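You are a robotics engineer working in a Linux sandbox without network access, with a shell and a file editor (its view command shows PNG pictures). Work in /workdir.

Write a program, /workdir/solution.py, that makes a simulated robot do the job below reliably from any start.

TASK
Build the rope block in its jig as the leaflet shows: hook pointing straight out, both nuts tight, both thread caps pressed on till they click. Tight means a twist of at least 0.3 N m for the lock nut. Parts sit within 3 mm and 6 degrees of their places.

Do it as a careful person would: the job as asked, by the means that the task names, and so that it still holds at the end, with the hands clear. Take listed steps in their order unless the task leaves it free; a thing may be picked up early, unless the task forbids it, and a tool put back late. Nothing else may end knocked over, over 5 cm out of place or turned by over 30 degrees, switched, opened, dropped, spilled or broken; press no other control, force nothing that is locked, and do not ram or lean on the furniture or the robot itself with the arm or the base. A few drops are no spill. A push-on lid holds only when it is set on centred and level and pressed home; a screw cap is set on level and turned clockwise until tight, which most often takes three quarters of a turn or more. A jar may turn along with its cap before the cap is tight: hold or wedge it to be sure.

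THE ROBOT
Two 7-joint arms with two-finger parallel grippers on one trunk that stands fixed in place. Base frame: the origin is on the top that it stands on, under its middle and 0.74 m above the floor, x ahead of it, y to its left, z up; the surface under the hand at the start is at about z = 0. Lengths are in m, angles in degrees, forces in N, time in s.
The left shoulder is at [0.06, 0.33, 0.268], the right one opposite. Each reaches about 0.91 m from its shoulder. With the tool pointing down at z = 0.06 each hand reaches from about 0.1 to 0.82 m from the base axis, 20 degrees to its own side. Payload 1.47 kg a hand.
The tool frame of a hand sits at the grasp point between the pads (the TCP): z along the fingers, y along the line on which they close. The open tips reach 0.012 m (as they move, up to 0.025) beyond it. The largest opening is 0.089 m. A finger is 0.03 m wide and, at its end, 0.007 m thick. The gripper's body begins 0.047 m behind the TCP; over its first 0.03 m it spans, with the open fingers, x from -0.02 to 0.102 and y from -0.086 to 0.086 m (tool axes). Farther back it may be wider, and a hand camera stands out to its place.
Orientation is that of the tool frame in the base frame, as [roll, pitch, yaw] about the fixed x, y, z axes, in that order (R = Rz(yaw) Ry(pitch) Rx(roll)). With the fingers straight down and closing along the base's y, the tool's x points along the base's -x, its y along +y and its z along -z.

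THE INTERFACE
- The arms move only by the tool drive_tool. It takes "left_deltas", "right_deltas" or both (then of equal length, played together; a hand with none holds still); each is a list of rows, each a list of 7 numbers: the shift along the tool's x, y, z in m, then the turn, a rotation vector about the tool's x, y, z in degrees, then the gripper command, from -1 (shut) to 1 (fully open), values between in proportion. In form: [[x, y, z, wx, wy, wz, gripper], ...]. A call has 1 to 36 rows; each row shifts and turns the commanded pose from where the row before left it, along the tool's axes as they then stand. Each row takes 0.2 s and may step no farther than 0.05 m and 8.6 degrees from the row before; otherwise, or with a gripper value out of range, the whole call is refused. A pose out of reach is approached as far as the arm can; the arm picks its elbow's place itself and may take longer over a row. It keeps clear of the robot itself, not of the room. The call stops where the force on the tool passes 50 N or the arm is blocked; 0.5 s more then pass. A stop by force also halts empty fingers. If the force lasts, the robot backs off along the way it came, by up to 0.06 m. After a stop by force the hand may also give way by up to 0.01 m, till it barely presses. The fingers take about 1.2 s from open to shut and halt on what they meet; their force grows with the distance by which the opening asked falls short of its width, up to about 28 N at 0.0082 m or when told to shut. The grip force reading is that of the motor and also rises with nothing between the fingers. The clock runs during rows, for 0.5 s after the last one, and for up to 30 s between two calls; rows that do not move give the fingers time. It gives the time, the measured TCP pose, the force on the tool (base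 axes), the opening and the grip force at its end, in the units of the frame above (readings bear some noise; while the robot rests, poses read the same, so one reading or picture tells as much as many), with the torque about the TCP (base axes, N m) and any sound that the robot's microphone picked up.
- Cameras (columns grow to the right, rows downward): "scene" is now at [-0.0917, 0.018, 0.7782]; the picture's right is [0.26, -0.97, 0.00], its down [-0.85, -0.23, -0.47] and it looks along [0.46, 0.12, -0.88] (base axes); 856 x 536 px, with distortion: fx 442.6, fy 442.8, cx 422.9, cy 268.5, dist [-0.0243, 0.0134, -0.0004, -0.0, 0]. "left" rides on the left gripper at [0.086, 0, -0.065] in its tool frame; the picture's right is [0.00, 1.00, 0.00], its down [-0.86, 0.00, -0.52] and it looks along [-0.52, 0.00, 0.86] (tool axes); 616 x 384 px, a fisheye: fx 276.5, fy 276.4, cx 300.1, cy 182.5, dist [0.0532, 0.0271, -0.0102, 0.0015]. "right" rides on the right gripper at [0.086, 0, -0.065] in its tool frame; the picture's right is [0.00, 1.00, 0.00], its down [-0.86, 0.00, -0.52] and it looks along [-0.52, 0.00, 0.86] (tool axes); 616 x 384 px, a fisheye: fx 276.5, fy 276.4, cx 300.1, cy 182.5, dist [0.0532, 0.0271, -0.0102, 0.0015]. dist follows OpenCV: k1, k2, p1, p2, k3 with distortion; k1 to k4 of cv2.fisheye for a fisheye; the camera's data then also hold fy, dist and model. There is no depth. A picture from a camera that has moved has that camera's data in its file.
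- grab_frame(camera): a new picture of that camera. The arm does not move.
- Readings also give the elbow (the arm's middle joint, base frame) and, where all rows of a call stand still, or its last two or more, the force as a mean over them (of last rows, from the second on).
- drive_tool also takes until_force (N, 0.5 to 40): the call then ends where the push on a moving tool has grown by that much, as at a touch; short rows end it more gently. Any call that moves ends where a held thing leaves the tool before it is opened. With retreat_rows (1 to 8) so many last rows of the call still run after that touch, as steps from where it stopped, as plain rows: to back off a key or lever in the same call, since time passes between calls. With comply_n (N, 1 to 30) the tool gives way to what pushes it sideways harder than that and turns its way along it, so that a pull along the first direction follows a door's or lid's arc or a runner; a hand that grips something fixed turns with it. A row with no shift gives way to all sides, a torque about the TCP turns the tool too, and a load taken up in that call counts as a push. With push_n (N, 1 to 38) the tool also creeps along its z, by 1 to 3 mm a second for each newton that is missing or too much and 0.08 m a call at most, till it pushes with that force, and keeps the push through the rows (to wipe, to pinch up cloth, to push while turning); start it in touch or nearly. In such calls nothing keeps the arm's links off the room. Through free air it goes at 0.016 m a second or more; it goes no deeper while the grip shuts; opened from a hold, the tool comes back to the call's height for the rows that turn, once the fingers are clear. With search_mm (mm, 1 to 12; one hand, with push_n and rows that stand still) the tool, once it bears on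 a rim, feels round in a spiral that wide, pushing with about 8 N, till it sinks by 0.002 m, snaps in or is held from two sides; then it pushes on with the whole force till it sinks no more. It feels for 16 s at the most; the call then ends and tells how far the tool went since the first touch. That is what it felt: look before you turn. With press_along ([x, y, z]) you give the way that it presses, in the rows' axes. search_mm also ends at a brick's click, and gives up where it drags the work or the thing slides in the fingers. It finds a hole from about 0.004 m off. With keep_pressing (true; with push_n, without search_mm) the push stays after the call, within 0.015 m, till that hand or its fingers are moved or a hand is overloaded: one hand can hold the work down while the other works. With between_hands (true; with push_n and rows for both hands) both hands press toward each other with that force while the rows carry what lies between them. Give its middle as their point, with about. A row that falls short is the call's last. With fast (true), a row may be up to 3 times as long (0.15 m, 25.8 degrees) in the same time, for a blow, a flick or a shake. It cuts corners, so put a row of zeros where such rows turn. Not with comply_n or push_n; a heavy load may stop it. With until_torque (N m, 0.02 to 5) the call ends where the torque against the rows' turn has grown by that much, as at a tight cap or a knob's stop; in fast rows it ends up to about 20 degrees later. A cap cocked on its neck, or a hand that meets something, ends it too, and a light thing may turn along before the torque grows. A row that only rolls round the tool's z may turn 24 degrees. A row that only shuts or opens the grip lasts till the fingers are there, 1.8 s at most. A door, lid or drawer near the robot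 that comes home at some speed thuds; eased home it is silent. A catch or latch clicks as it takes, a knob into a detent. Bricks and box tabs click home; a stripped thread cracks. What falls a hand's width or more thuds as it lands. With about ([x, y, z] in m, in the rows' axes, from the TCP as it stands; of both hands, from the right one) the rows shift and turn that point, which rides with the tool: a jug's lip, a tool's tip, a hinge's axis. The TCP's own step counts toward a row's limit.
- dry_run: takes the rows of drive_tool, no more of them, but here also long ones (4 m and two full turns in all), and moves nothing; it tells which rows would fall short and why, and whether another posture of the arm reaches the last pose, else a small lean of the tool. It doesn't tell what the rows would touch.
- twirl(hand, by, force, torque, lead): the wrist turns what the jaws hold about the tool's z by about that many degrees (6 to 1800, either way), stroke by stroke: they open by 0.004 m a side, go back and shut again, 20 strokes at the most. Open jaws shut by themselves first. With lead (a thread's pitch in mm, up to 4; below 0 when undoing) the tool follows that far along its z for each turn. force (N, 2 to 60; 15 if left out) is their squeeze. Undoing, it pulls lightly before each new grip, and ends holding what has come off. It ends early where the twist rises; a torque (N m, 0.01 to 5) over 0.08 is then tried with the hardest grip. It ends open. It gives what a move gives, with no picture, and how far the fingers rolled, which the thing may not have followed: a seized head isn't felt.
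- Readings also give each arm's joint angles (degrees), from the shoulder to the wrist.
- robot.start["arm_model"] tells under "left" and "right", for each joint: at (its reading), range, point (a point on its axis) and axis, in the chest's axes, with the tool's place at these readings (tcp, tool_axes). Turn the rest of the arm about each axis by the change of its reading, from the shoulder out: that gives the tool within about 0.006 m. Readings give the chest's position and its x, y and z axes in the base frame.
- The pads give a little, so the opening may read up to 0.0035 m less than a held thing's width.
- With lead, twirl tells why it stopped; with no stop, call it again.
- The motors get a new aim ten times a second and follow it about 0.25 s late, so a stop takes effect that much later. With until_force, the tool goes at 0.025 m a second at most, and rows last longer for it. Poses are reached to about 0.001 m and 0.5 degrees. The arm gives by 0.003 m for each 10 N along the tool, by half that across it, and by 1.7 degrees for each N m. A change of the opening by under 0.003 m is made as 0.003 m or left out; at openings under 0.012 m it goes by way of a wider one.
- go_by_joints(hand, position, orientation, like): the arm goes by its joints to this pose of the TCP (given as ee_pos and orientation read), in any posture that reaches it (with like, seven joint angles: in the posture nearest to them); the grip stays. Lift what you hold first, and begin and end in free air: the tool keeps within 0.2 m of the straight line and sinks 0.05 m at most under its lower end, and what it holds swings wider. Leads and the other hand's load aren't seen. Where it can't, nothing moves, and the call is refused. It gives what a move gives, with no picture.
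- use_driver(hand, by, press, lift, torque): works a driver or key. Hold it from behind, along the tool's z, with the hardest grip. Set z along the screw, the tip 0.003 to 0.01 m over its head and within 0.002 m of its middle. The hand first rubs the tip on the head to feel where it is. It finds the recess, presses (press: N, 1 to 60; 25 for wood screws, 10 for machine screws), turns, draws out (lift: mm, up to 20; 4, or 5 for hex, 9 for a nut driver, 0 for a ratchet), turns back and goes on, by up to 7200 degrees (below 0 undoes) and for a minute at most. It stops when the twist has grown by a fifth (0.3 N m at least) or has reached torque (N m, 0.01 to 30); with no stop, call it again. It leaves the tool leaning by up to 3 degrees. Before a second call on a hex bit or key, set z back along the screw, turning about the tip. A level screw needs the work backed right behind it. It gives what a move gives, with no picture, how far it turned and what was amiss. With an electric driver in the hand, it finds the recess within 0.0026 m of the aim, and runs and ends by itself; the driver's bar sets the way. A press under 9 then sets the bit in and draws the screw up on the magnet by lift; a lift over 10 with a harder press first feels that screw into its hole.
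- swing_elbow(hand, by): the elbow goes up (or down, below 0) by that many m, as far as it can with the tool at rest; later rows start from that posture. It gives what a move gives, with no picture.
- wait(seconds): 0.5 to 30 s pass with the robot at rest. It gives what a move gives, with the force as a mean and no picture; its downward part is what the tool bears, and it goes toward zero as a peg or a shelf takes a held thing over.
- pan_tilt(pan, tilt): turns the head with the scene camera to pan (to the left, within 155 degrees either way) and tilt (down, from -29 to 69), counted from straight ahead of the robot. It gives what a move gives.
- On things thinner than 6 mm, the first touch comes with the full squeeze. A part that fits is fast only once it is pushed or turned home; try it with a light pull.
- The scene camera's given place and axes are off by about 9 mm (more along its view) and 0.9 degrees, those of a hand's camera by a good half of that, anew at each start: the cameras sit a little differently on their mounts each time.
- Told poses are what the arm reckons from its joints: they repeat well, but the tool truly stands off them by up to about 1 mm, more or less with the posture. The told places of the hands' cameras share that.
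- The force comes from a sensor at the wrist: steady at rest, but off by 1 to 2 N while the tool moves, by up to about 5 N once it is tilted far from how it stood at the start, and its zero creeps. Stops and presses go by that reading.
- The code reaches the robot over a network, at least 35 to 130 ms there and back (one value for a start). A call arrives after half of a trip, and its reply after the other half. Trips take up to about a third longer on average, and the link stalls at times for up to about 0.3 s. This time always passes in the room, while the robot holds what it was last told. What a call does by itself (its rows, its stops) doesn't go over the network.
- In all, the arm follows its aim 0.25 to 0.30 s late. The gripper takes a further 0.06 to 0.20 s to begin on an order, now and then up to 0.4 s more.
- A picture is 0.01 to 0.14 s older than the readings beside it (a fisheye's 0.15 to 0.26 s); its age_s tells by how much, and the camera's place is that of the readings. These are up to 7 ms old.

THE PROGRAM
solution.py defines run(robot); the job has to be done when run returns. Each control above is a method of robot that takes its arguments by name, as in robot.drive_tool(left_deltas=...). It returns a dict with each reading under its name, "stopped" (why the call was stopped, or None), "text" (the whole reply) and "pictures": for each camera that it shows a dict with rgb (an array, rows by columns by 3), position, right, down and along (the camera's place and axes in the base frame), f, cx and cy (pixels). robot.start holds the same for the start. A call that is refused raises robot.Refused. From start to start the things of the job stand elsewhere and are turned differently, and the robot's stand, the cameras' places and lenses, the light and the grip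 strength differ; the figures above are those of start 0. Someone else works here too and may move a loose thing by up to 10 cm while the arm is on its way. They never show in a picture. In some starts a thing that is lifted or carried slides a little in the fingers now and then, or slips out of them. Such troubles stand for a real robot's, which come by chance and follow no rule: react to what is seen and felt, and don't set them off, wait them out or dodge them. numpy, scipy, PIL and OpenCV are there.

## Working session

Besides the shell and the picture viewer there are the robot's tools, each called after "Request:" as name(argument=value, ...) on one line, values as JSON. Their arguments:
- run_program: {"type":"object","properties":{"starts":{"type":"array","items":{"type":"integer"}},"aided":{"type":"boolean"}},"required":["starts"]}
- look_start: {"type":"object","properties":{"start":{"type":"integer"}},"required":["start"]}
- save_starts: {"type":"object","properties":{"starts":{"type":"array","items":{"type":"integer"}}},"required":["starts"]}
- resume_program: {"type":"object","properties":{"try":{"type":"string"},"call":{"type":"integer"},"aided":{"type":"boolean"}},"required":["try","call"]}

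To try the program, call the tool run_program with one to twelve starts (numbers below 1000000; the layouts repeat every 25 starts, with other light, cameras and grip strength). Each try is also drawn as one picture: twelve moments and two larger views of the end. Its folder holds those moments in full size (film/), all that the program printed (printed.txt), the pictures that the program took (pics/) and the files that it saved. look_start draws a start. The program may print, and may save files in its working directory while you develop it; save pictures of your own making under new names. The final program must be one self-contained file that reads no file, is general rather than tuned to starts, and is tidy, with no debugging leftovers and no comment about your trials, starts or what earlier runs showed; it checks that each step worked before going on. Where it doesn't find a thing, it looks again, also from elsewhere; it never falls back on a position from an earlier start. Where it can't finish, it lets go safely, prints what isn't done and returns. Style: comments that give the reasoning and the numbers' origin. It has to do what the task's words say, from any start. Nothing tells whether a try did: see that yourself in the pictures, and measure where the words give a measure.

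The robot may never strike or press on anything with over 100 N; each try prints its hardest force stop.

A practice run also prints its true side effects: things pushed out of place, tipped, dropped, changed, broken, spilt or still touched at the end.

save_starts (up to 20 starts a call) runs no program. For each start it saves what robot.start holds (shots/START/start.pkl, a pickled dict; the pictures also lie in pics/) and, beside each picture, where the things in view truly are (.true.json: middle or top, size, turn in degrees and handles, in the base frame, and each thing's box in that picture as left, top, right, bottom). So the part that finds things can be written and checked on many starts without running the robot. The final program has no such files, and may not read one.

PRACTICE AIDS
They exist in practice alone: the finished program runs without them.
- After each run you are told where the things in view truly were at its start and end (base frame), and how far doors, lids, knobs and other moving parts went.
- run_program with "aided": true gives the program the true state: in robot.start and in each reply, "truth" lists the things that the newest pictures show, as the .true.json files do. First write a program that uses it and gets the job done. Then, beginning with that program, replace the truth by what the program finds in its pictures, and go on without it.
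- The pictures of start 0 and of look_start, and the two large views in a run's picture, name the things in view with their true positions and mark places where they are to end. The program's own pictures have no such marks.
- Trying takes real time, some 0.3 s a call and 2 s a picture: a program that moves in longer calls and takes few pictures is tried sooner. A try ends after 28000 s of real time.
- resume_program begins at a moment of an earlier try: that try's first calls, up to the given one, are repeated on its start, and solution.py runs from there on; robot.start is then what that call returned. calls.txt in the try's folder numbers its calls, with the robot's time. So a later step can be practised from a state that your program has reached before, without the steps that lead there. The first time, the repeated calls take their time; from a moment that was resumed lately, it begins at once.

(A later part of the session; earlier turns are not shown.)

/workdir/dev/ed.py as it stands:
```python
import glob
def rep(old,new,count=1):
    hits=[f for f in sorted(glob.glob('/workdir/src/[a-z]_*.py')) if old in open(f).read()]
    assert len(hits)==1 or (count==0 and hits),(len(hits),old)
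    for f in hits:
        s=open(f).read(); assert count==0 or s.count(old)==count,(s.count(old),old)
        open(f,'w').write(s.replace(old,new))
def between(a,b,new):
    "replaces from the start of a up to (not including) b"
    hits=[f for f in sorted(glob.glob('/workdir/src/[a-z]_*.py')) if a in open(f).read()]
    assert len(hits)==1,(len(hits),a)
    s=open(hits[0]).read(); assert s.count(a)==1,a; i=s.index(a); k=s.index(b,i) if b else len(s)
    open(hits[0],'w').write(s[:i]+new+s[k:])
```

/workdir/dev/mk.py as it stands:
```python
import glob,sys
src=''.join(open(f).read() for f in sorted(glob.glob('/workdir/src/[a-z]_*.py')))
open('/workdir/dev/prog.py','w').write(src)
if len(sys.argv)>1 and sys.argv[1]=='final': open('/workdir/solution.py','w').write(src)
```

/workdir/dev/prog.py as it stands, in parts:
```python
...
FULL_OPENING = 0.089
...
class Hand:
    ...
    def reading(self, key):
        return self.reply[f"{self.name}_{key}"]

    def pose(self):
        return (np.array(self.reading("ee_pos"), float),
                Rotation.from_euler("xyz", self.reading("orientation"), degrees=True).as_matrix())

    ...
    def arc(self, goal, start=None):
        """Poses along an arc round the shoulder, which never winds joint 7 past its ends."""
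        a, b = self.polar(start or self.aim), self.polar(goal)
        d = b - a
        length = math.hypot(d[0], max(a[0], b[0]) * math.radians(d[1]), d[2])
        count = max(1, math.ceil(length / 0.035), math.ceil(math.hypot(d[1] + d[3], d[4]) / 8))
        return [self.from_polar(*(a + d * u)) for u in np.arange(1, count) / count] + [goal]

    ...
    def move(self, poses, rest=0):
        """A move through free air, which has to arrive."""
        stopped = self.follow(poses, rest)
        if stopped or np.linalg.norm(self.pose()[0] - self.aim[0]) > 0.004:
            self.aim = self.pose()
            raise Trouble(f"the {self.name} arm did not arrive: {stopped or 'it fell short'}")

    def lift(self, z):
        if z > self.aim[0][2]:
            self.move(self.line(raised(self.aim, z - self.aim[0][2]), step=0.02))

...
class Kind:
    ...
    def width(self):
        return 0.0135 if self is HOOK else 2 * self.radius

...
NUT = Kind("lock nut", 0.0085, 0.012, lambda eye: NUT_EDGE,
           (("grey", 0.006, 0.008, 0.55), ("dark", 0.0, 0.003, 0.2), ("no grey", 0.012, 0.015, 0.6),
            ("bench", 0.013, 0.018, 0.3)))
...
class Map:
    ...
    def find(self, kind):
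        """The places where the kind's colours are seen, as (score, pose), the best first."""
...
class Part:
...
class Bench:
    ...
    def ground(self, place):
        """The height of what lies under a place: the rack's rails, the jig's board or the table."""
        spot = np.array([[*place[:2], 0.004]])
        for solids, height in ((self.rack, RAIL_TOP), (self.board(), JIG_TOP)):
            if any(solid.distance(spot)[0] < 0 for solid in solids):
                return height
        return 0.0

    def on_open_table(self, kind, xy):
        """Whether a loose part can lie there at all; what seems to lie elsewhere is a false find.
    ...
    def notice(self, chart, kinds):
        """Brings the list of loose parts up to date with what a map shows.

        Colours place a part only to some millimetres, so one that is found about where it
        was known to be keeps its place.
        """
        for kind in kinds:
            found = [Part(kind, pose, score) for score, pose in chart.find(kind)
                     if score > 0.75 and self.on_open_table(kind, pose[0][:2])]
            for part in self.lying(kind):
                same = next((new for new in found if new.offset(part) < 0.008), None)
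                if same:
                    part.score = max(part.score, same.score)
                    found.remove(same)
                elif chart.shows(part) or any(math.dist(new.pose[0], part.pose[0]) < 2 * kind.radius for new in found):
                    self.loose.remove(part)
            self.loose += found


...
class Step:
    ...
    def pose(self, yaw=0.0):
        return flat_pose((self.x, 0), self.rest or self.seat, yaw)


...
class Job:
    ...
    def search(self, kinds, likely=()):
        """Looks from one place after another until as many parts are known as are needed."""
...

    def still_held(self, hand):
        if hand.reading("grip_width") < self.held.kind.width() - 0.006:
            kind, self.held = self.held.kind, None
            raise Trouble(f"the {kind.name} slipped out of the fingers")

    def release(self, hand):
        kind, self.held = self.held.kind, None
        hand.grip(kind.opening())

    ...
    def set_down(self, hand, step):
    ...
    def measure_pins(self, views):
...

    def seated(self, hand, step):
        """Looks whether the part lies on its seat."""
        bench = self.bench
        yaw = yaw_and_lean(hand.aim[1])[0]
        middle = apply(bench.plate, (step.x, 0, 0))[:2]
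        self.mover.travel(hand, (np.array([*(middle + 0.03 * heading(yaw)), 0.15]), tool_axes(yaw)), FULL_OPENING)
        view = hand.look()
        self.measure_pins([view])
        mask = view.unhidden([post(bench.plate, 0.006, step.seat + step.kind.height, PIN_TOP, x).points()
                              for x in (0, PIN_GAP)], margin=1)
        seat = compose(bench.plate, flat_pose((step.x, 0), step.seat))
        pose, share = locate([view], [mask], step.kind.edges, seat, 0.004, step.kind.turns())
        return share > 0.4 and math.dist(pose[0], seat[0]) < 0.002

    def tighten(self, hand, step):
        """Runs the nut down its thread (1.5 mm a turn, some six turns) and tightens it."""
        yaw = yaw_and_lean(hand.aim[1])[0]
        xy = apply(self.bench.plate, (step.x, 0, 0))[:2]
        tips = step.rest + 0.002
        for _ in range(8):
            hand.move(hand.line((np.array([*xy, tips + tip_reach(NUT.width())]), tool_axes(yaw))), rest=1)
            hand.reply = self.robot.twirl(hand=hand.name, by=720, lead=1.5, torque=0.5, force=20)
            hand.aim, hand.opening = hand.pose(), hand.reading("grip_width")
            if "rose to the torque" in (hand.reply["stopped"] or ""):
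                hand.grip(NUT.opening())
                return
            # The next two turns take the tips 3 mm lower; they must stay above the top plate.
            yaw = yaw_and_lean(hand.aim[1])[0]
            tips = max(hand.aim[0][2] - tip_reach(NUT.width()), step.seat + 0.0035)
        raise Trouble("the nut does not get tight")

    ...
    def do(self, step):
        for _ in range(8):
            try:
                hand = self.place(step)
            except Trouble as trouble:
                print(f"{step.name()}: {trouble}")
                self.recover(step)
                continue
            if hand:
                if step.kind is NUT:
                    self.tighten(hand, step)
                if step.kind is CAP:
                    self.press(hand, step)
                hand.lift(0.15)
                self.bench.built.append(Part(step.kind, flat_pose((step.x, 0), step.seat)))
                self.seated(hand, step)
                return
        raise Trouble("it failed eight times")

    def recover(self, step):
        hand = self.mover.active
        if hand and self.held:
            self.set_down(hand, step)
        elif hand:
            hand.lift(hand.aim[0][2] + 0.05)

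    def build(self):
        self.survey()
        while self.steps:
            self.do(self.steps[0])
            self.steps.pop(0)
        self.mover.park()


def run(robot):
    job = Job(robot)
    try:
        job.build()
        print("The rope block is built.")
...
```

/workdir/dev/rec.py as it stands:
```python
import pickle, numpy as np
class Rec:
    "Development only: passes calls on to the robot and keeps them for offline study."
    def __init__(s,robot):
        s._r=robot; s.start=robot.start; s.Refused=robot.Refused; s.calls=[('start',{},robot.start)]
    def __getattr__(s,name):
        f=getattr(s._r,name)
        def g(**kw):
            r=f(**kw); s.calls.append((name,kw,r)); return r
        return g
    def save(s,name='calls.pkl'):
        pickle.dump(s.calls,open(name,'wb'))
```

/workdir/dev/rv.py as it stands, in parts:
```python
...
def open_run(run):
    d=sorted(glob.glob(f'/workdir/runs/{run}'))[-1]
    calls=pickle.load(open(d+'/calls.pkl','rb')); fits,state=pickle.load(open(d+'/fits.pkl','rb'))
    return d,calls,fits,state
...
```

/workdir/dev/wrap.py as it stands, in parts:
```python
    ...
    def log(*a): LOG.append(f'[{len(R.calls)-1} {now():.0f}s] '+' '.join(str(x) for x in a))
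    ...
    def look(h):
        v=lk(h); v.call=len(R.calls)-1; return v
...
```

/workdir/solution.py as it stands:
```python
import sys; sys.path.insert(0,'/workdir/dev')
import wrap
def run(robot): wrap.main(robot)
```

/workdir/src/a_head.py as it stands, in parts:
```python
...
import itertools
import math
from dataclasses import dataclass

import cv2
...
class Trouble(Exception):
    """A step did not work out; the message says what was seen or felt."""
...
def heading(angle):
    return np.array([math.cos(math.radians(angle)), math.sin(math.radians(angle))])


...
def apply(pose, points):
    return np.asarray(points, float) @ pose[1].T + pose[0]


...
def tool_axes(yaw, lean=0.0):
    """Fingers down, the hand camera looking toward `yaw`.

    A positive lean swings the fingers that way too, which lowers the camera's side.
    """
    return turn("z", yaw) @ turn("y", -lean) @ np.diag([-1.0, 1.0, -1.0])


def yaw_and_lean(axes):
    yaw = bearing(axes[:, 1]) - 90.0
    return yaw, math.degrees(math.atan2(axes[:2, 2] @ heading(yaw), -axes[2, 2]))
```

```bash
cd /workdir; cat runs/022_start1/log.txt | cut -c1-150 | head -150
```

```text
[73 103s] calibrate 7 [ 0.2995 -0.0302  0.    ] -90.24 q 0.90
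[104 137s] calibrate 7 [ 0.3002 -0.0297  0.    ] -90.04 q 0.91
[104 137s]    fit survey [4.33 0.3 ] -0.5 q 0.57
[104 137s] survey [('divid', 0.34, -0.306, 0.88), ('divid', 0.249, -0.306, 0.87), ('top p', 0.43, -0.306, 0.85), ('space', 0.464, 0.295, 1.0), ('space
[104 137s] ===== spacer on the hook pin at 12 mm
[104 137s] choose spacer [0.464 0.295] left [41, -5, 3, 5, 0]
[111 154s]    fit measure [-0.21  1.38] -0.0 q 1.0
[111 154s]    fit measure [-1.    0.96] -0.0 q 0.97
[114 159s] lower -0.7 F[-0.1, -0.4, 0.5] M[0.06, -0.01, 0.01]
[115 160s] grip 22.0
[124 169s]    fit measure_held [-0.14 -0.17] -0.0 q 0.86
[124 169s]    fit measure_pins [ 0.42 -0.45] -0.2 q 0.88
[127 177s] lower -0.5 F[-0.3, -0.3, 0.1] M[0.05, -0.03, 0.01]
[133 183s]    fit measure_pins [ 0.58 -0.03] -0.3 q 0.89
[133 183s]    fit seated [0.7  0.01] 0.0 q 0.96
[133 183s] seated spacer on the hook pin at 12 mm True
[133 183s] ===== sheave on the main pin at 12 mm
[133 183s] choose sheave [0.235 0.108] left [28, -52, 2, 7, 0]
[139 193s]    fit measure [-0.6   0.35] -0.0 q 0.97
[142 198s] lower -0.1 F[0.2, -0.7, 0.2] M[0.11, 0.05, 0.01]
[143 200s] grip 56.0
[152 207s]    fit measure_held [ 0.32 -0.17] -0.0 q 0.76
[152 207s]    fit measure_pins [ 0.44 -0.37] 0.0 q 0.9
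[155 215s] lower -1.1 F[-0.2, -0.9, -1.5] M[0.14, -0.01, 0.0]
[161 221s]    fit measure_pins [-0.04 -0.31] 0.7 q 0.7
[161 221s]    fit seated [-0.03  0.35] 0.0 q 0.97
[161 221s] seated sheave on the main pin at 12 mm True
[161 221s] ===== divider plate on the main pin at 28 mm
[161 221s] choose divider plate [ 0.34  -0.306] right [28, 5, 4, 84, 0]
[168 232s]    fit measure [1.04 0.45] 0.9 q 0.98
[171 236s] lower 0.8 F[0.2, -0.2, -0.3] M[0.03, 0.02, 0.0]
[172 237s] grip 58.0
[181 246s]    fit measure_held [ 0.33 -0.03] 0.6 q 0.69
[181 246s]    fit measure_pins [-0.52  0.72] -0.1 q 0.86
[184 253s] lower 0.0 F[0.2, 0.1, -0.4] M[0.0, 0.02, 0.0]
[190 259s]    fit measure_pins [-0.41 -0.06] -0.1 q 0.89
[190 259s]    fit seated [-0.53  0.19] -0.6 q 1.0
[190 259s] seated divider plate on the main pin at 28 mm True
[190 259s] ===== brass bush on the hook pin at 32 mm
[190 259s] choose brass bush [0.377 0.308] left [32, -4, 3, 19, 0]
[197 270s]    fit measure [-1.55  0.58] 1.9 q 1.0
[197 270s]    fit measure [-0.05 -0.59] -0.0 q 1.0
[200 274s] lower -0.5 F[-0.4, -0.5, 0.3] M[0.09, -0.04, 0.01]
[201 276s] grip 18.4
[210 285s]    fit measure_held [0.31 0.12] 0.0 q 0.8
[210 285s]    fit measure_pins [ 0.53 -0.57] -0.1 q 0.79
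[213 293s] lower -0.1 F[-0.1, -0.4, 0.5] M[0.09, 0.02, 0.01]
[219 299s]    fit measure_pins [ 0.24 -0.1 ] -0.5 q 0.77
[219 299s]    fit seated [2.25 0.09] -0.0 q 0.74
[219 299s] seated brass bush on the hook pin at 32 mm False
[219 299s] ===== sheave on the main pin at 32 mm
[219 299s] choose sheave [0.324 0.226] left [28, -21, 2, 6, 0]
[225 310s]    fit measure [0.49 0.03] 0.8 q 1.0
[225 310s]    fit measure [0.72 0.82] 0.0 q 0.94
[228 315s] lower -0.8 F[-0.2, -0.5, 0.5] M[0.07, 0.0, 0.01]
[229 317s] grip 55.2
[238 326s]    fit measure_held [0.15 0.17] -0.0 q 0.73
[238 326s]    fit measure_pins [0.17 0.1 ] -0.2 q 0.82
[241 333s] lower 0.1 F[-0.6, -0.3, -1.8] M[0.05, -0.07, 0.0]
[247 339s]    fit measure_pins [ 0.71 -0.09] 0.4 q 0.74
[247 339s]    fit seated [-1.04  0.21] 0.0 q 0.92
[247 339s] seated sheave on the main pin at 32 mm True
[247 339s] ===== hook on the hook pin at 32 mm
[247 339s] choose hook [ 0.472 -0.018] right [53, 41, 3, 94, 0]
[254 351s]    fit measure [ 0.52 -0.67] 0.0 q 1.0
[254 351s]    fit measure [ 1.   -1.32] -3.0 q 0.97
[257 355s] lower -0.1 F[-0.1, 0.6, 0.2] M[-0.09, -0.02, 0.0]
[258 357s] grip 14.4
[267 368s]    fit measure_held [ 0.31 -2.21] 1.8 q 0.78
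[267 368s]    fit measure_pins [-1.68  0.92] -0.0 q 0.86
[270 375s] lower 15.5 F[-0.4, 0.5, -2.3] M[-0.06, -0.06, 0.0]
[272 378s] lower 15.4 F[0.1, 0.7, -2.5] M[-0.09, 0.01, 0.0]
[274 380s] lower 15.2 F[-0.2, 0.3, -2.1] M[-0.04, -0.05, 0.0]
[276 383s] lower 0.4 F[-0.1, 0.4, -0.7] M[-0.14, 0.02, -0.02]
[282 390s]    fit measure_pins [ 0.66 -0.35] -0.2 q 0.82
[282 390s]    fit seated [-1.13  0.91] -2.4 q 0.94
[282 390s] seated hook on the hook pin at 32 mm True
[282 390s] ===== divider plate on the main pin at 48 mm
[282 390s] choose divider plate [ 0.249 -0.306] right [19, 7, 4, 83, 0]
[288 401s]    fit measure [1.2 1.2] 0.4 q 0.94
[291 405s] lower -0.6 F[-0.4, 0.3, -0.5] M[-0.05, -0.06, -0.01]
[292 407s] grip 58.0
[301 415s]    fit measure_held [ 0.33 -0.08] -0.2 q 0.97
[301 415s]    fit measure_pins [-0.1 -0.1] 0.1 q 0.83
[304 422s] lower 0.0 F[0.4, 0.1, -1.2] M[-0.01, 0.05, 0.0]
[310 428s]    fit measure_pins [-0.36 -0.21] 0.3 q 0.75
[310 428s]    fit seated [-0.02 -0.17] -0.1 q 0.97
[310 428s] seated divider plate on the main pin at 48 mm True
[310 428s] ===== spacer on the hook pin at 52 mm
[310 428s] choose spacer [ 0.4   -0.112] right [40, 33, 3, -3, 0]
[314 434s]    fit measure [0.1  0.44] -0.0 q 1.0
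[314 434s]    fit measure [ 0.98 -0.34] -0.0 q 0.97
[317 439s] lower -0.2 F[-0.2, 0.7, -0.2] M[-0.11, -0.03, 0.0]
[318 440s] grip 21.2
[327 449s]    fit measure_held [-0.38 -0.35] -0.0 q 0.78
[327 449s]    fit measure_pins [0.59 0.36] -0.2 q 0.81
[330 455s] lower 0.5 F[-0.2, 0.5, -0.7] M[-0.07, -0.03, 0.0]
[336 460s]    fit measure_pins [-0.48  0.06] -0.2 q 0.71
[336 460s]    fit seated [-2.19 -0.06] 0.0 q 0.52
[336 460s] seated spacer on the hook pin at 52 mm False
[336 460s] ===== sheave on the main pin at 52 mm
[336 460s] choose sheave [0.285 0.374] left [23, 11, 2, 4, 0]
[343 472s]    fit measure [1.03 0.94] -0.0 q 0.98
[346 477s] lower -0.4 F[-0.5, -1.0, 0.4] M[0.15, -0.07, -0.01]
[347 478s] grip 56.0
[356 488s]    fit measure_held [-0.23 -0.03] 0.0 q 0.79
[356 488s]    fit measure_pins [ 0.6  -0.76] -0.2 q 0.74
[359 494s] lower 0.4 F[-0.4, -0.8, -1.5] M[0.12, -0.05, 0.0]
[365 499s]    fit measure_pins [0.83 0.01] 0.4 q 0.7
[365 499s]    fit seated [-0.57 -0.06] -0.0 q 0.95
[365 499s] seated sheave on the main pin at 52 mm True
[365 499s] ===== top plate on the main pin at 68 mm
[365 499s] choose top plate [ 0.43  -0.306] right [37, 4, 4, 85, 0]
[372 511s]    fit measure [0.55 0.47] 16.6 q 1.0
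[372 511s]    fit measure [1.04 0.32] 0.9 q 1.0
[375 515s] lower -0.1 F[0.2, 0.7, -0.3] M[-0.11, 0.02, 0.01]
[376 516s] grip 58.0
[385 525s]    fit measure_held [-0.42 -0.1 ] 0.3 q 0.97
[385 525s]    fit measure_pins [-1.18  0.74] -0.1 q 0.77
[388 531s] lower 0.2 F[0.3, 0.1, -1.9] M[-0.01, 0.03, 0.0]
[394 536s]    fit measure_pins [-0.19 -0.12] 0.0 q 0.98
[394 536s]    fit seated [-0.29  0.15] 0.1 q 0.85
[394 536s] seated top plate on the main pin at 68 mm True
[394 536s] ===== lock nut on the main pin at 75 mm
[394 536s] choose lock nut [0.341 0.301] left [28, -6, 3, -21, 0]
[401 548s]    fit measure [-0.23 -0.3 ] 0.9 q 1.0
[404 552s] lower -0.3 F[-0.4, -1.0, 0.4] M[0.16, -0.04, 0.0]
[405 554s] grip 16.8
[414 562s]    fit measure_held [-0.38  0.09] 13.4 q 0.83
[414 562s]    fit measure_pins [ 0.55 -0.95] 0.1 q 0.88
[417 568s] lower -0.2 F[2.1, 0.3, -0.8] M[0.19, -0.01, 0.02]
[436 855s]    fit measure_pins [-1.95  2.06] -2.9 q 0.7
[436 855s]    fit seated [0.08 0.1 ] -22.8 q 1.0
[436 855s] seated lock nut on the main pin at 75 mm True
[436 855s] ===== lock nut on the hook pin at 75 mm
[436 855s] choose lock nut [ 0.467 -0.237] right [42, 13, 3, -86, 0]
[443 870s]    fit measure [0.16 0.64] -0.3 q 1.0
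[446 874s] lower -0.2 F[-0.3, 0.6, -0.6] M[-0.08, -0.04, -0.01]
[447 875s] grip 16.8
[456 886s]    fit measure_held [0.11 0.45] -6.4 q 1.0
[456 886s]    fit measure_pins [0.11 0.92] -0.2 q 0.8
[459 891s] lower 0.4 F[-0.4, 0.6, -0.6] M[-0.1, -0.06, 0.0]
[474 1196s] !! Stopped: the right arm has no clear way. Not done: lock nut on the hook pin at 75 mm; thread cap on the main pin at 88 mm; thread cap o
#420 twirl 720.0 None 
#422 twirl 720.0 None 
#424 twirl 720.0 None 
#426 twirl 214.0 None it turns too hard, or the strokes slip, at about 0
#428 twirl 720.0 None 
#430 twirl 421.0 None the twist at the wrist rose to the torque asked fo
#462 twirl 720.0 None 
```

```bash
cd /workdir && tail -12 runs/022_start1/log.txt | cut -c1-150; tail -22 runs/022_start5/log.txt | cut -c1-190; cd dev; python3 - <<'E'
from rv import *
d,calls,fits,state=open_run('022_start1')
for i,(n,k,r) in enumerate(calls):
    if n=='twirl':
        h=k['hand']; print(i,round(r['time']),r[h+'_ee_pos'],r[h+'_orientation'],r[h+'_grip_width'],r[h+'_moment'],r.get('fingers rolled'),r['stopped'])
print(calls[426][2]['text'][:900])
d,calls,fits,state=open_run('022_start5')
print(calls[175][2]['text'][:1200])
E
```

```text
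#422 twirl 720.0 None 
#424 twirl 720.0 None 
#426 twirl 214.0 None it turns too hard, or the strokes slip, at about 0
#428 twirl 720.0 None 
#430 twirl 421.0 None the twist at the wrist rose to the torque asked fo
#462 twirl 720.0 None 
#464 twirl 720.0 None 
#466 twirl 720.0 None 
#468 twirl 624.0 None it turns too hard, or the strokes slip, at about 0
#470 twirl 720.0 None 
#472 twirl 270.0 None the twist at the wrist rose to the torque asked fo
cpu 28
[132 180s]    fit seated [-1.92 -0.27] -0.0 q 0.77
[132 180s] seated spacer on the hook pin at 12 mm True
[132 180s] ===== sheave on the main pin at 12 mm
[132 180s] choose sheave [0.359 0.032] left [42, -45, 2, 0, 0]
[139 192s]    fit measure [0.37 0.33] -0.0 q 0.86
[142 197s] lower -0.6 F[-0.2, -0.1, -0.2] M[0.03, -0.04, 0.01]
[143 199s] grip 55.4
[152 206s]    fit measure_held [0.29 0.08] -0.0 q 0.72
[152 206s]    fit measure_pins [-0.03 -0.15] 0.3 q 0.91
[155 214s] lower 0.1 F[-0.3, 0.0, -2.2] M[0.0, -0.05, 0.01]
[161 219s]    fit measure_pins [0.13 0.13] 0.1 q 0.84
[161 219s]    fit seated [-0.3   0.47] -0.0 q 0.9
[161 219s] seated sheave on the main pin at 12 mm True
[161 219s] ===== divider plate on the main pin at 28 mm
[161 219s] choose divider plate [ 0.289 -0.305] right [23, 6, 4, 84, 0]
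[168 231s]    fit measure [2.23 0.75] 0.3 q 1.0
[171 235s] lower -0.9 F[-0.2, 0.4, -0.2] M[-0.05, -0.03, 0.0]
[172 237s] grip 58.0
[175 240s] !! divider plate on the main pin at 28 mm: the right arm did not arrive: stopped in row 6 (right hand): the held thing left the tool; the commanded pose is now the measured one
[175 240s] spare_place [ 0.38 -0.06  0.  ]
[177 242s] !! Stopped: the divider plate slipped out of the fingers. Not done: divider plate on the main pin at 28 mm; brass bush on the hook pin at 32 mm; sheave on the main pin at 32 mm; h
cpu 15
420 620 [0.2991, -0.0308, 0.1088] [180.0, 0.4, -90.5] 0.0264 [0.15, 0.0, 0.01] 720.0 None
422 671 [0.2992, -0.0301, 0.1049] [-179.5, -0.1, -90.8] 0.0264 [0.14, 0.01, 0.02] 720.0 None
424 723 [0.2997, -0.0289, 0.102] [-179.2, -0.1, -90.6] 0.0268 [0.12, 0.1, 0.01] 720.0 None
426 753 [0.3001, -0.0297, 0.1027] [-179.9, -0.1, -162.9] 0.028 [0.14, 0.08, 0.0] 214.0 it turns too hard, or the strokes slip, at about 0.42 N m
428 809 [0.3006, -0.0288, 0.1016] [-179.4, -0.5, -159.6] 0.0296 [0.03, 0.04, 0.01] 720.0 None
430 850 [0.3004, -0.0291, 0.1029] [179.7, -0.3, 149.1] 0.0288 [0.06, 0.07, 0.0] 421.0 the twist at the wrist rose to the torque asked for
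462 935 [0.2985, -0.0753, 0.1081] [179.7, 0.4, -93.8] 0.0264 [-0.04, -0.06, 0.0] 720.0 None
464 985 [0.2988, -0.076, 0.1056] [179.5, 0.1, -94.1] 0.0264 [-0.11, -0.02, 0.0] 720.0 None
466 1036 [0.2991, -0.0764, 0.103] [179.4, -0.1, -94.4] 0.0264 [-0.13, -0.09, 0.0] 720.0 None
468 1107 [0.2983, -0.0752, 0.1006] [179.8, -0.2, -16.6] 0.0264 [-0.13, -0.07, -0.01] 624.0 it turns too hard, or the strokes slip, at about 0.45 N m
470 1163 [0.2984, -0.0754, 0.1008] [179.8, -0.4, -17.9] 0.0296 [-0.12, -0.09, 0.01] 720.0 None
472 1194 [0.2983, -0.0761, 0.1029] [179.8, -0.2, -125.2] 0.0296 [-0.11, -0.11, 0.0] 270.0 the twist at the wrist rose to the torque asked for
time: 753.2
left_ee_pos: [0.3001, -0.0297, 0.1027]
left_orientation: [-179.9, -0.1, -162.9]
left_ft_force: [0.5, -0.9, 0.1]
left_mean force: [0.52, -0.94, 0.22]
left_moment: [0.14, 0.08, 0.0]
left_grip_width: 0.028
left_gripper_force: 0.0
left_joint angles: [23.0, 4.7, 33.3, 134.9, -3.8, 41.2, -103.8]
left_elbow: [0.1111, 0.277, 0.556]
right_ee_pos: [0.36, -0.3289, 0.3498]
right_orientation: [-179.9, -0.1, 0.2]
right_ft_force: [-0.2, -0.2, -0.3]
right_mean force: [-0.32, -0.23, -0.38]
right_moment: [0.03, -0.03, -0.01]
right_grip_width: 0.0888
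right_gripper_force: 0.0
right_joint angles: [-0.7, -34.6, 0.5, 127.9, 0.4, 86.6, -0.5]
right_elbow: [-0.0631, -0.328, 0.539]
chest position: [-0.0002, 0.0001, 0.268]
chest axes: [[1.0, 0.0, 0.0], [0.0, 1.0, 0.0], [0.0, 0.0, 1.0]]
head pan, tilt: [4.6, 61.2]
fingers rolled: 214.0
strokes: 4
stopped: it turns too hard, or the strokes slip, at about 
time: 239.7
left_ee_pos: [0.3604, 0.3296, 0.3499]
left_orientation: [-179.8, -0.2, 0.0]
left_ft_force: [-0.4, -0.1, -0.4]
left_moment: [0.03, -0.05, 0.0]
left_grip_width: 0.0889
left_gripper_force: 0.1
left_joint angles: [0.2, -34.6, 0.0, 127.9, -0.2, 86.5, 0.2]
left_elbow: [-0.063, 0.33, 0.539]
right_ee_pos: [0.3257, -0.21, 0.1139]
right_orientation: [179.9, 0.0, 90.0]
right_ft_force: [0.1, 0.5, -0.8]
right_moment: [-0.07, 0.01, 0.0]
right_grip_width: 0.0281
right_gripper_force: 1.0
right_joint angles: [16.4, -25.4, 8.5, 161.5, 5.2, 43.7, -69.7]
right_elbow: [-0.018, -0.3451, 0.5552]
right joints allow a turn about the tool's z of: [290.0, -160.0]
chest position: [-0.0001, 0.0, 0.2681]
chest axes: [[1.0, 0.0001, 0.0], [-0.0001, 1.0, 0.0], [0.0, 0.0, 1.0]]
head pan, tilt: [-10.1, 64.0]
stopped in row 6 (right hand): the held thing left the tool; the commanded pose is now the measured one
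```

View /workdir/runs/022_start1/film.png

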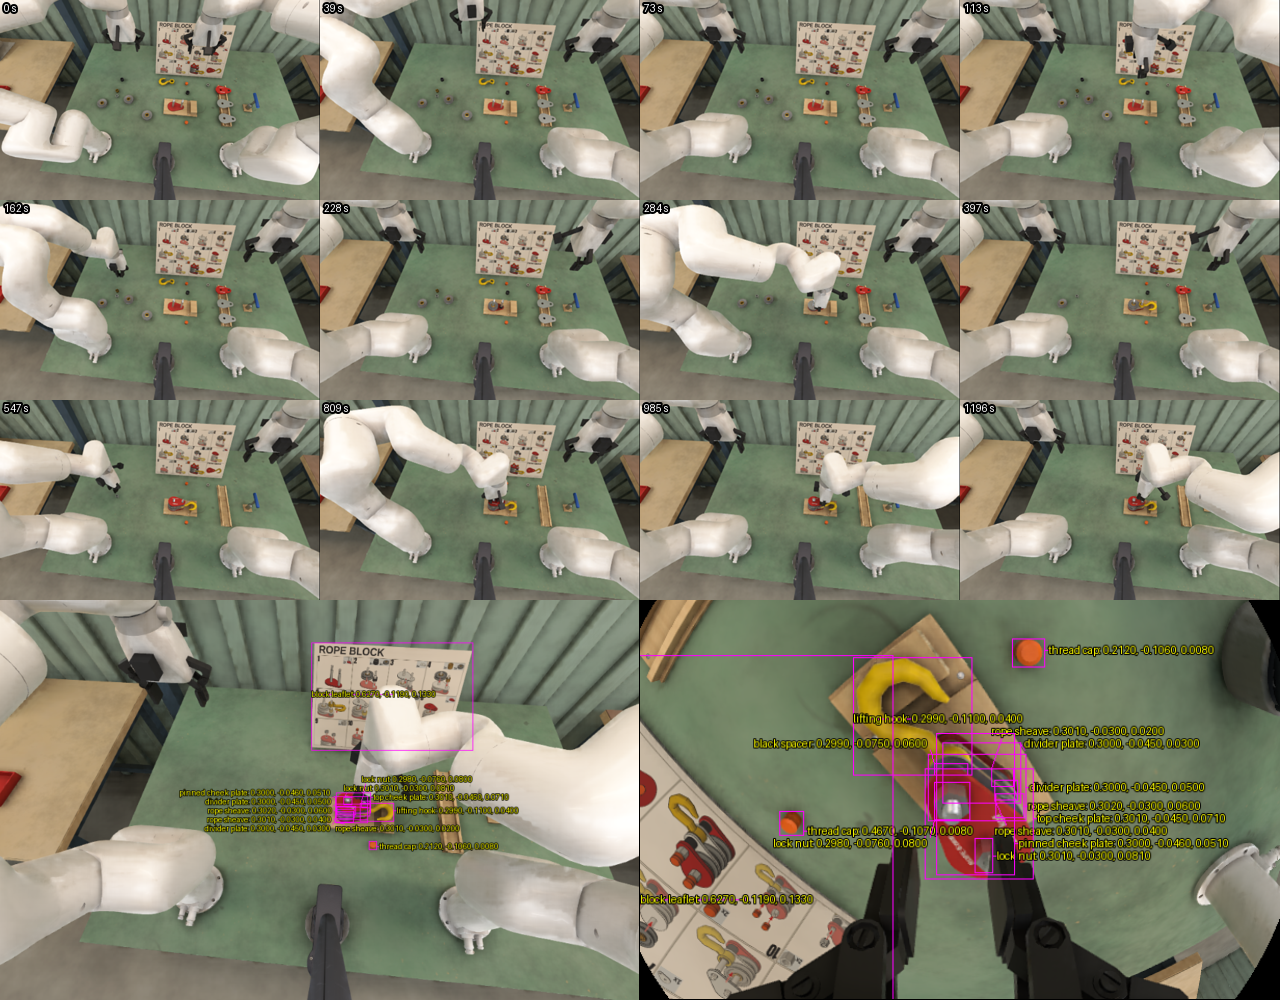

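```bash
cd /workdir/dev; python3 - <<'E'
from rv import *
d,calls,fits,state=open_run('022_start1')
for i,(n,k,r) in enumerate(calls):
    if i>=417 and 'truth' in r and (n=='twirl' or i in(418,419,436,460,461,474,473)):
        print(i,n,[(t['centre'],t['yaw'],t['foot_top_z']) for t in r['truth'] if 'nut' in t['name'] and t['centre'][2]>.05],[(t['centre'][2],t['yaw']) for t in r['truth'] if 'top ch' in t['name']])
print(calls[426][2]['text'][900:])
print(calls[428][2]['text'][850:])
print(calls[430][2]['text'][850:])
print([t for t in calls[474][2]['truth'] if 'nut' in t['name']])
E
grep -l twirl /workdir/runs/0*/calls.txt; grep -h -i "twirl\|torque\|hard" /workdir/runs/01[0-6]*/printed.txt | cut -c1-220 | head -40
```

```text
418 drive_tool [([0.299, -0.031, 0.09], -61.0, [0.084, 0.096])] [(0.071, -90.0)]
419 drive_tool [([0.299, -0.031, 0.09], -61.0, [0.084, 0.096])] [(0.071, -90.0)]
420 twirl [([0.299, -0.031, 0.087], -60.0, [0.081, 0.093])] [(0.071, -91.0)]
422 twirl [([0.299, -0.03, 0.084], -61.0, [0.078, 0.09])] [(0.071, -91.0)]
424 twirl [([0.301, -0.03, 0.081], -56.0, [0.075, 0.087])] [(0.071, -93.0)]
426 twirl [([0.301, -0.03, 0.081], -56.0, [0.075, 0.087])] [(0.071, -93.0)]
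428 twirl [([0.301, -0.03, 0.081], -57.0, [0.075, 0.087])] [(0.071, -94.0)]
430 twirl [([0.301, -0.03, 0.081], -57.0, [0.075, 0.087])] [(0.071, -94.0)]
436 grab_frame [([0.301, -0.03, 0.081], -57.0, [0.075, 0.087])] [(0.071, -94.0)]
460 drive_tool [([0.301, -0.03, 0.081], -57.0, [0.075, 0.087]), ([0.298, -0.076, 0.089], -63.0, [0.083, 0.095])] [(0.071, -93.0)]
461 drive_tool [([0.301, -0.03, 0.081], -57.0, [0.075, 0.087]), ([0.298, -0.076, 0.089], -63.0, [0.083, 0.095])] [(0.071, -93.0)]
462 twirl [([0.301, -0.03, 0.081], -57.0, [0.075, 0.087]), ([0.298, -0.076, 0.086], -64.0, [0.08, 0.092])] [(0.071, -93.0)]
464 twirl [([0.301, -0.03, 0.081], -57.0, [0.075, 0.087]), ([0.298, -0.076, 0.083], -64.0, [0.077, 0.089])] [(0.071, -93.0)]
466 twirl [([0.301, -0.03, 0.081], -57.0, [0.075, 0.087]), ([0.299, -0.076, 0.08], -64.0, [0.074, 0.086])] [(0.071, -93.0)]
468 twirl [([0.301, -0.03, 0.081], -57.0, [0.075, 0.087]), ([0.298, -0.076, 0.08], -79.0, [0.074, 0.086])] [(0.071, -93.0)]
470 twirl [([0.301, -0.03, 0.081], -57.0, [0.075, 0.087]), ([0.298, -0.076, 0.08], -82.0, [0.074, 0.086])] [(0.071, -93.0)]
472 twirl [([0.301, -0.03, 0.081], -57.0, [0.075, 0.087]), ([0.298, -0.076, 0.08], -83.0, [0.074, 0.086])] [(0.071, -93.0)]
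473 drive_tool [([0.301, -0.03, 0.081], -57.0, [0.075, 0.087]), ([0.298, -0.076, 0.08], -83.0, [0.074, 0.086])] [(0.071, -93.0)]
474 drive_tool [([0.301, -0.03, 0.081], -57.0, [0.075, 0.087]), ([0.298, -0.076, 0.08], -83.0, [0.074, 0.086])] [(0.071, -93.0)]
0.42 N m

e twist at the wrist rose to the torque asked for
[{'name': 'lock nut', 'centre': [0.301, -0.03, 0.081], 'size': [0.017, 0.02, 0.012], 'yaw': -57.0, 'tilt': 0, 'foot_top_z': [0.075, 0.087]}, {'name': 'lock nut', 'centre': [0.298, -0.076, 0.08], 'size': [0.017, 0.02, 0.012], 'yaw': -83.0, 'tilt': 0, 'foot_top_z': [0.074, 0.086]}]
/workdir/runs/015_start1/calls.txt
/workdir/runs/016_start1/calls.txt
/workdir/runs/022_start1/calls.txt
r twirl t=298.8 p=[0.3004, -0.0299, 0.1092] o=[179.9, -0.4, -89.7] F=[0.0, 0.2, -0.3] M=[-0.02, 0.0, 0.0] w=0.0296 gf=0.0  {'fingers rolled': 720.0, 'strokes': 5}
r twirl t=348.6 p=[0.3006, -0.0299, 0.1058] o=[179.3, -0.5, -89.2] F=[0.2, 0.5, 0.1] M=[-0.07, 0.03, 0.0] w=0.0296 gf=0.1  {'fingers rolled': 720.0, 'strokes': 5}
r twirl t=398.9 p=[0.3007, -0.0294, 0.1024] o=[179.2, 0.0, -89.3] F=[0.0, 0.6, -0.4] M=[-0.1, 0.0, 0.0] w=0.0304 gf=0.0  {'fingers rolled': 720.0, 'strokes': 5}
r twirl t=442.9 p=[0.3013, -0.0294, 0.1016] o=[-179.7, 1.0, 32.8] F=[0.0, 0.4, -0.4] M=[-0.07, 0.0, 0.01] w=0.0264 gf=0.1 the twist at the wrist rose to t {'fingers rolled': 224.0, 'strokes': 5}
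r twirl t=471.0 p=[0.3015, -0.0298, 0.1007] o=[-179.4, 1.0, 52.6] F=[0.1, 0.6, -0.6] M=[-0.09, 0.01, 0.0] w=0.0296 gf=0.0 the twist at the wrist rose to t {'fingers rolled': 168.0, 'strokes': 4}
l twirl t=553.0 p=[0.2982, -0.0748, 0.1122] o=[-179.9, -0.1, 109.5] F=[-0.1, -0.8, 0.0] M=[0.14, 0.0, -0.01] w=0.0264 gf=0.1  {'fingers rolled': 1060.0, 'strokes': 7}
l twirl t=613.4 p=[0.2982, -0.0757, 0.1078] o=[179.2, -0.2, 109.2] F=[-0.3, -0.7, 0.3] M=[0.11, -0.03, 0.01] w=0.0264 gf=0.0  {'fingers rolled': 900.0, 'strokes': 6}
```

```bash
cd /workdir/dev && cat > e3.py <<'E'
from ed import *
rep('import math\n','import math\nimport re\n')
rep('''            found = [Part(kind, pose, score) for score, pose in chart.find(kind)
                     if score > 0.75 and self.on_open_table(kind, pose[0][:2])]
''','''            found = [Part(kind, pose, score) for score, pose in chart.find(kind)
                     if score > 0.75 and self.on_open_table(kind, pose[0][:2])]
            for part in found if self.rack else ():
                part.pose[0][2] = self.ground(part.pose[0])
''')
between('    def seated(self, hand, step):','        view = hand.look()\n        self.measure_pins([view])','''    def seated(self, hand, step, yaw):
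        """Looks whether the part lies on its seat."""
        bench = self.bench
        middle = apply(bench.plate, (step.x, 0, 0))[:2]
        hand.lift(0.15)
        hand.opening = FULL_OPENING
        hand.move(hand.arc((np.array([*(middle + 0.03 * heading(yaw)), 0.15]), tool_axes(yaw))))
''')
rep("return share > 0.4 and math.dist(pose[0], seat[0]) < 0.002","return share > 0.4 and math.dist(pose[0], seat[0]) < 0.0035")
rep('torque=0.5, force=20)','torque=0.45, force=20)')
rep('''            if "rose to the torque" in (hand.reply["stopped"] or ""):
''','''            # The twist either reaches what was asked, or the fingers slip at a twist that is told.
            stopped = hand.reply["stopped"] or ""
            slip = re.search(r"at about ([\\d.]+) N m", stopped)
            if "rose to the torque" in stopped or (slip and float(slip[1]) >= 0.38):
''')
rep('''                if step.kind is NUT:
                    self.tighten''','''                yaw = yaw_and_lean(hand.aim[1])[0]
                if step.kind is NUT:
                    self.tighten''')
rep('''                hand.lift(0.15)
                self.bench.built''','''                self.bench.built''')
rep('self.seated(hand, step)','self.seated(hand, step, yaw)')
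between('    def recover(self, step):','    def build(self):','''    def recover(self, step):
        """Empties the hand after a trouble, and looks for the part if it has dropped."""
        hand = self.mover.active
        if self.held:
            try:
                self.still_held(hand)
                self.set_down(hand, step)
                return
            except Trouble:
                if self.held and self.holds(hand):
                    raise
            self.held = None
            below = hand.pose()[0][:2]
            hand.lift(hand.aim[0][2] + 0.04)
            self.search([step.kind], [below])
        elif hand:
            hand.lift(hand.aim[0][2] + 0.05)

''')
between('    def still_held(self, hand):','    def release(','''    def holds(self, hand):
        return hand.reading("grip_width") > self.held.kind.width() - 0.006

    def still_held(self, hand):
        if not self.holds(hand):
            raise Trouble(f"the {self.held.kind.name} slipped out of the fingers")

''')
rep("if self.held and self.holds(hand):","if self.holds(hand):")
E
python3 e3.py && python3 mk.py && cat > rs.py <<'E'
"""Short summary of the runs of a batch."""
import sys,glob,re,pickle,numpy as np
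for d in sorted(glob.glob(f'/workdir/runs/{sys.argv[1]}*'),key=lambda d:int(d.split('start')[-1])):
    try: L=open(d+'/log.txt').read().splitlines()
    except Exception: print(d,'no log'); continue
    o=[]; step=''
    for l in L:
        if '=====' in l: step=l.split('===== ')[1].replace(' on the ','/').replace(' pin at ','').replace(' mm','')
        m=re.search(r' q ([\d.]+)',l)
        if '!!' in l: o.append(l[:170].replace('the commanded pose is now the measured one',''))
        elif re.search(r'drag|spare_place|seated .*False',l) and 'fit' not in l: o.append(l[:70])
        elif m and float(m[1])<.55 and 'survey' not in l: o.append(step+' '+re.sub(r'\s+',' ',l))
        elif l.startswith('#') and 'twirl' in l and l.split()[4:]: o.append(re.sub(r'None |it turns too hard, or the strokes slip, |the twist at the wrist rose.*','',l))
    n=sum('look_at' in l for l in L); p=sum(bool(re.search(r'lower ([2-9]|\d\d)',l)) for l in L)
    print(d.split('/')[-1],f'looks {n} pecks {p}',L[-1]); print('   '+'\n   '.join(o[:int(sys.argv[2]) if sys.argv[2:] else 12]))
E
sed -i 's/\[:50\]/[:75]/' wrap.py
```

```text
(no output)
```

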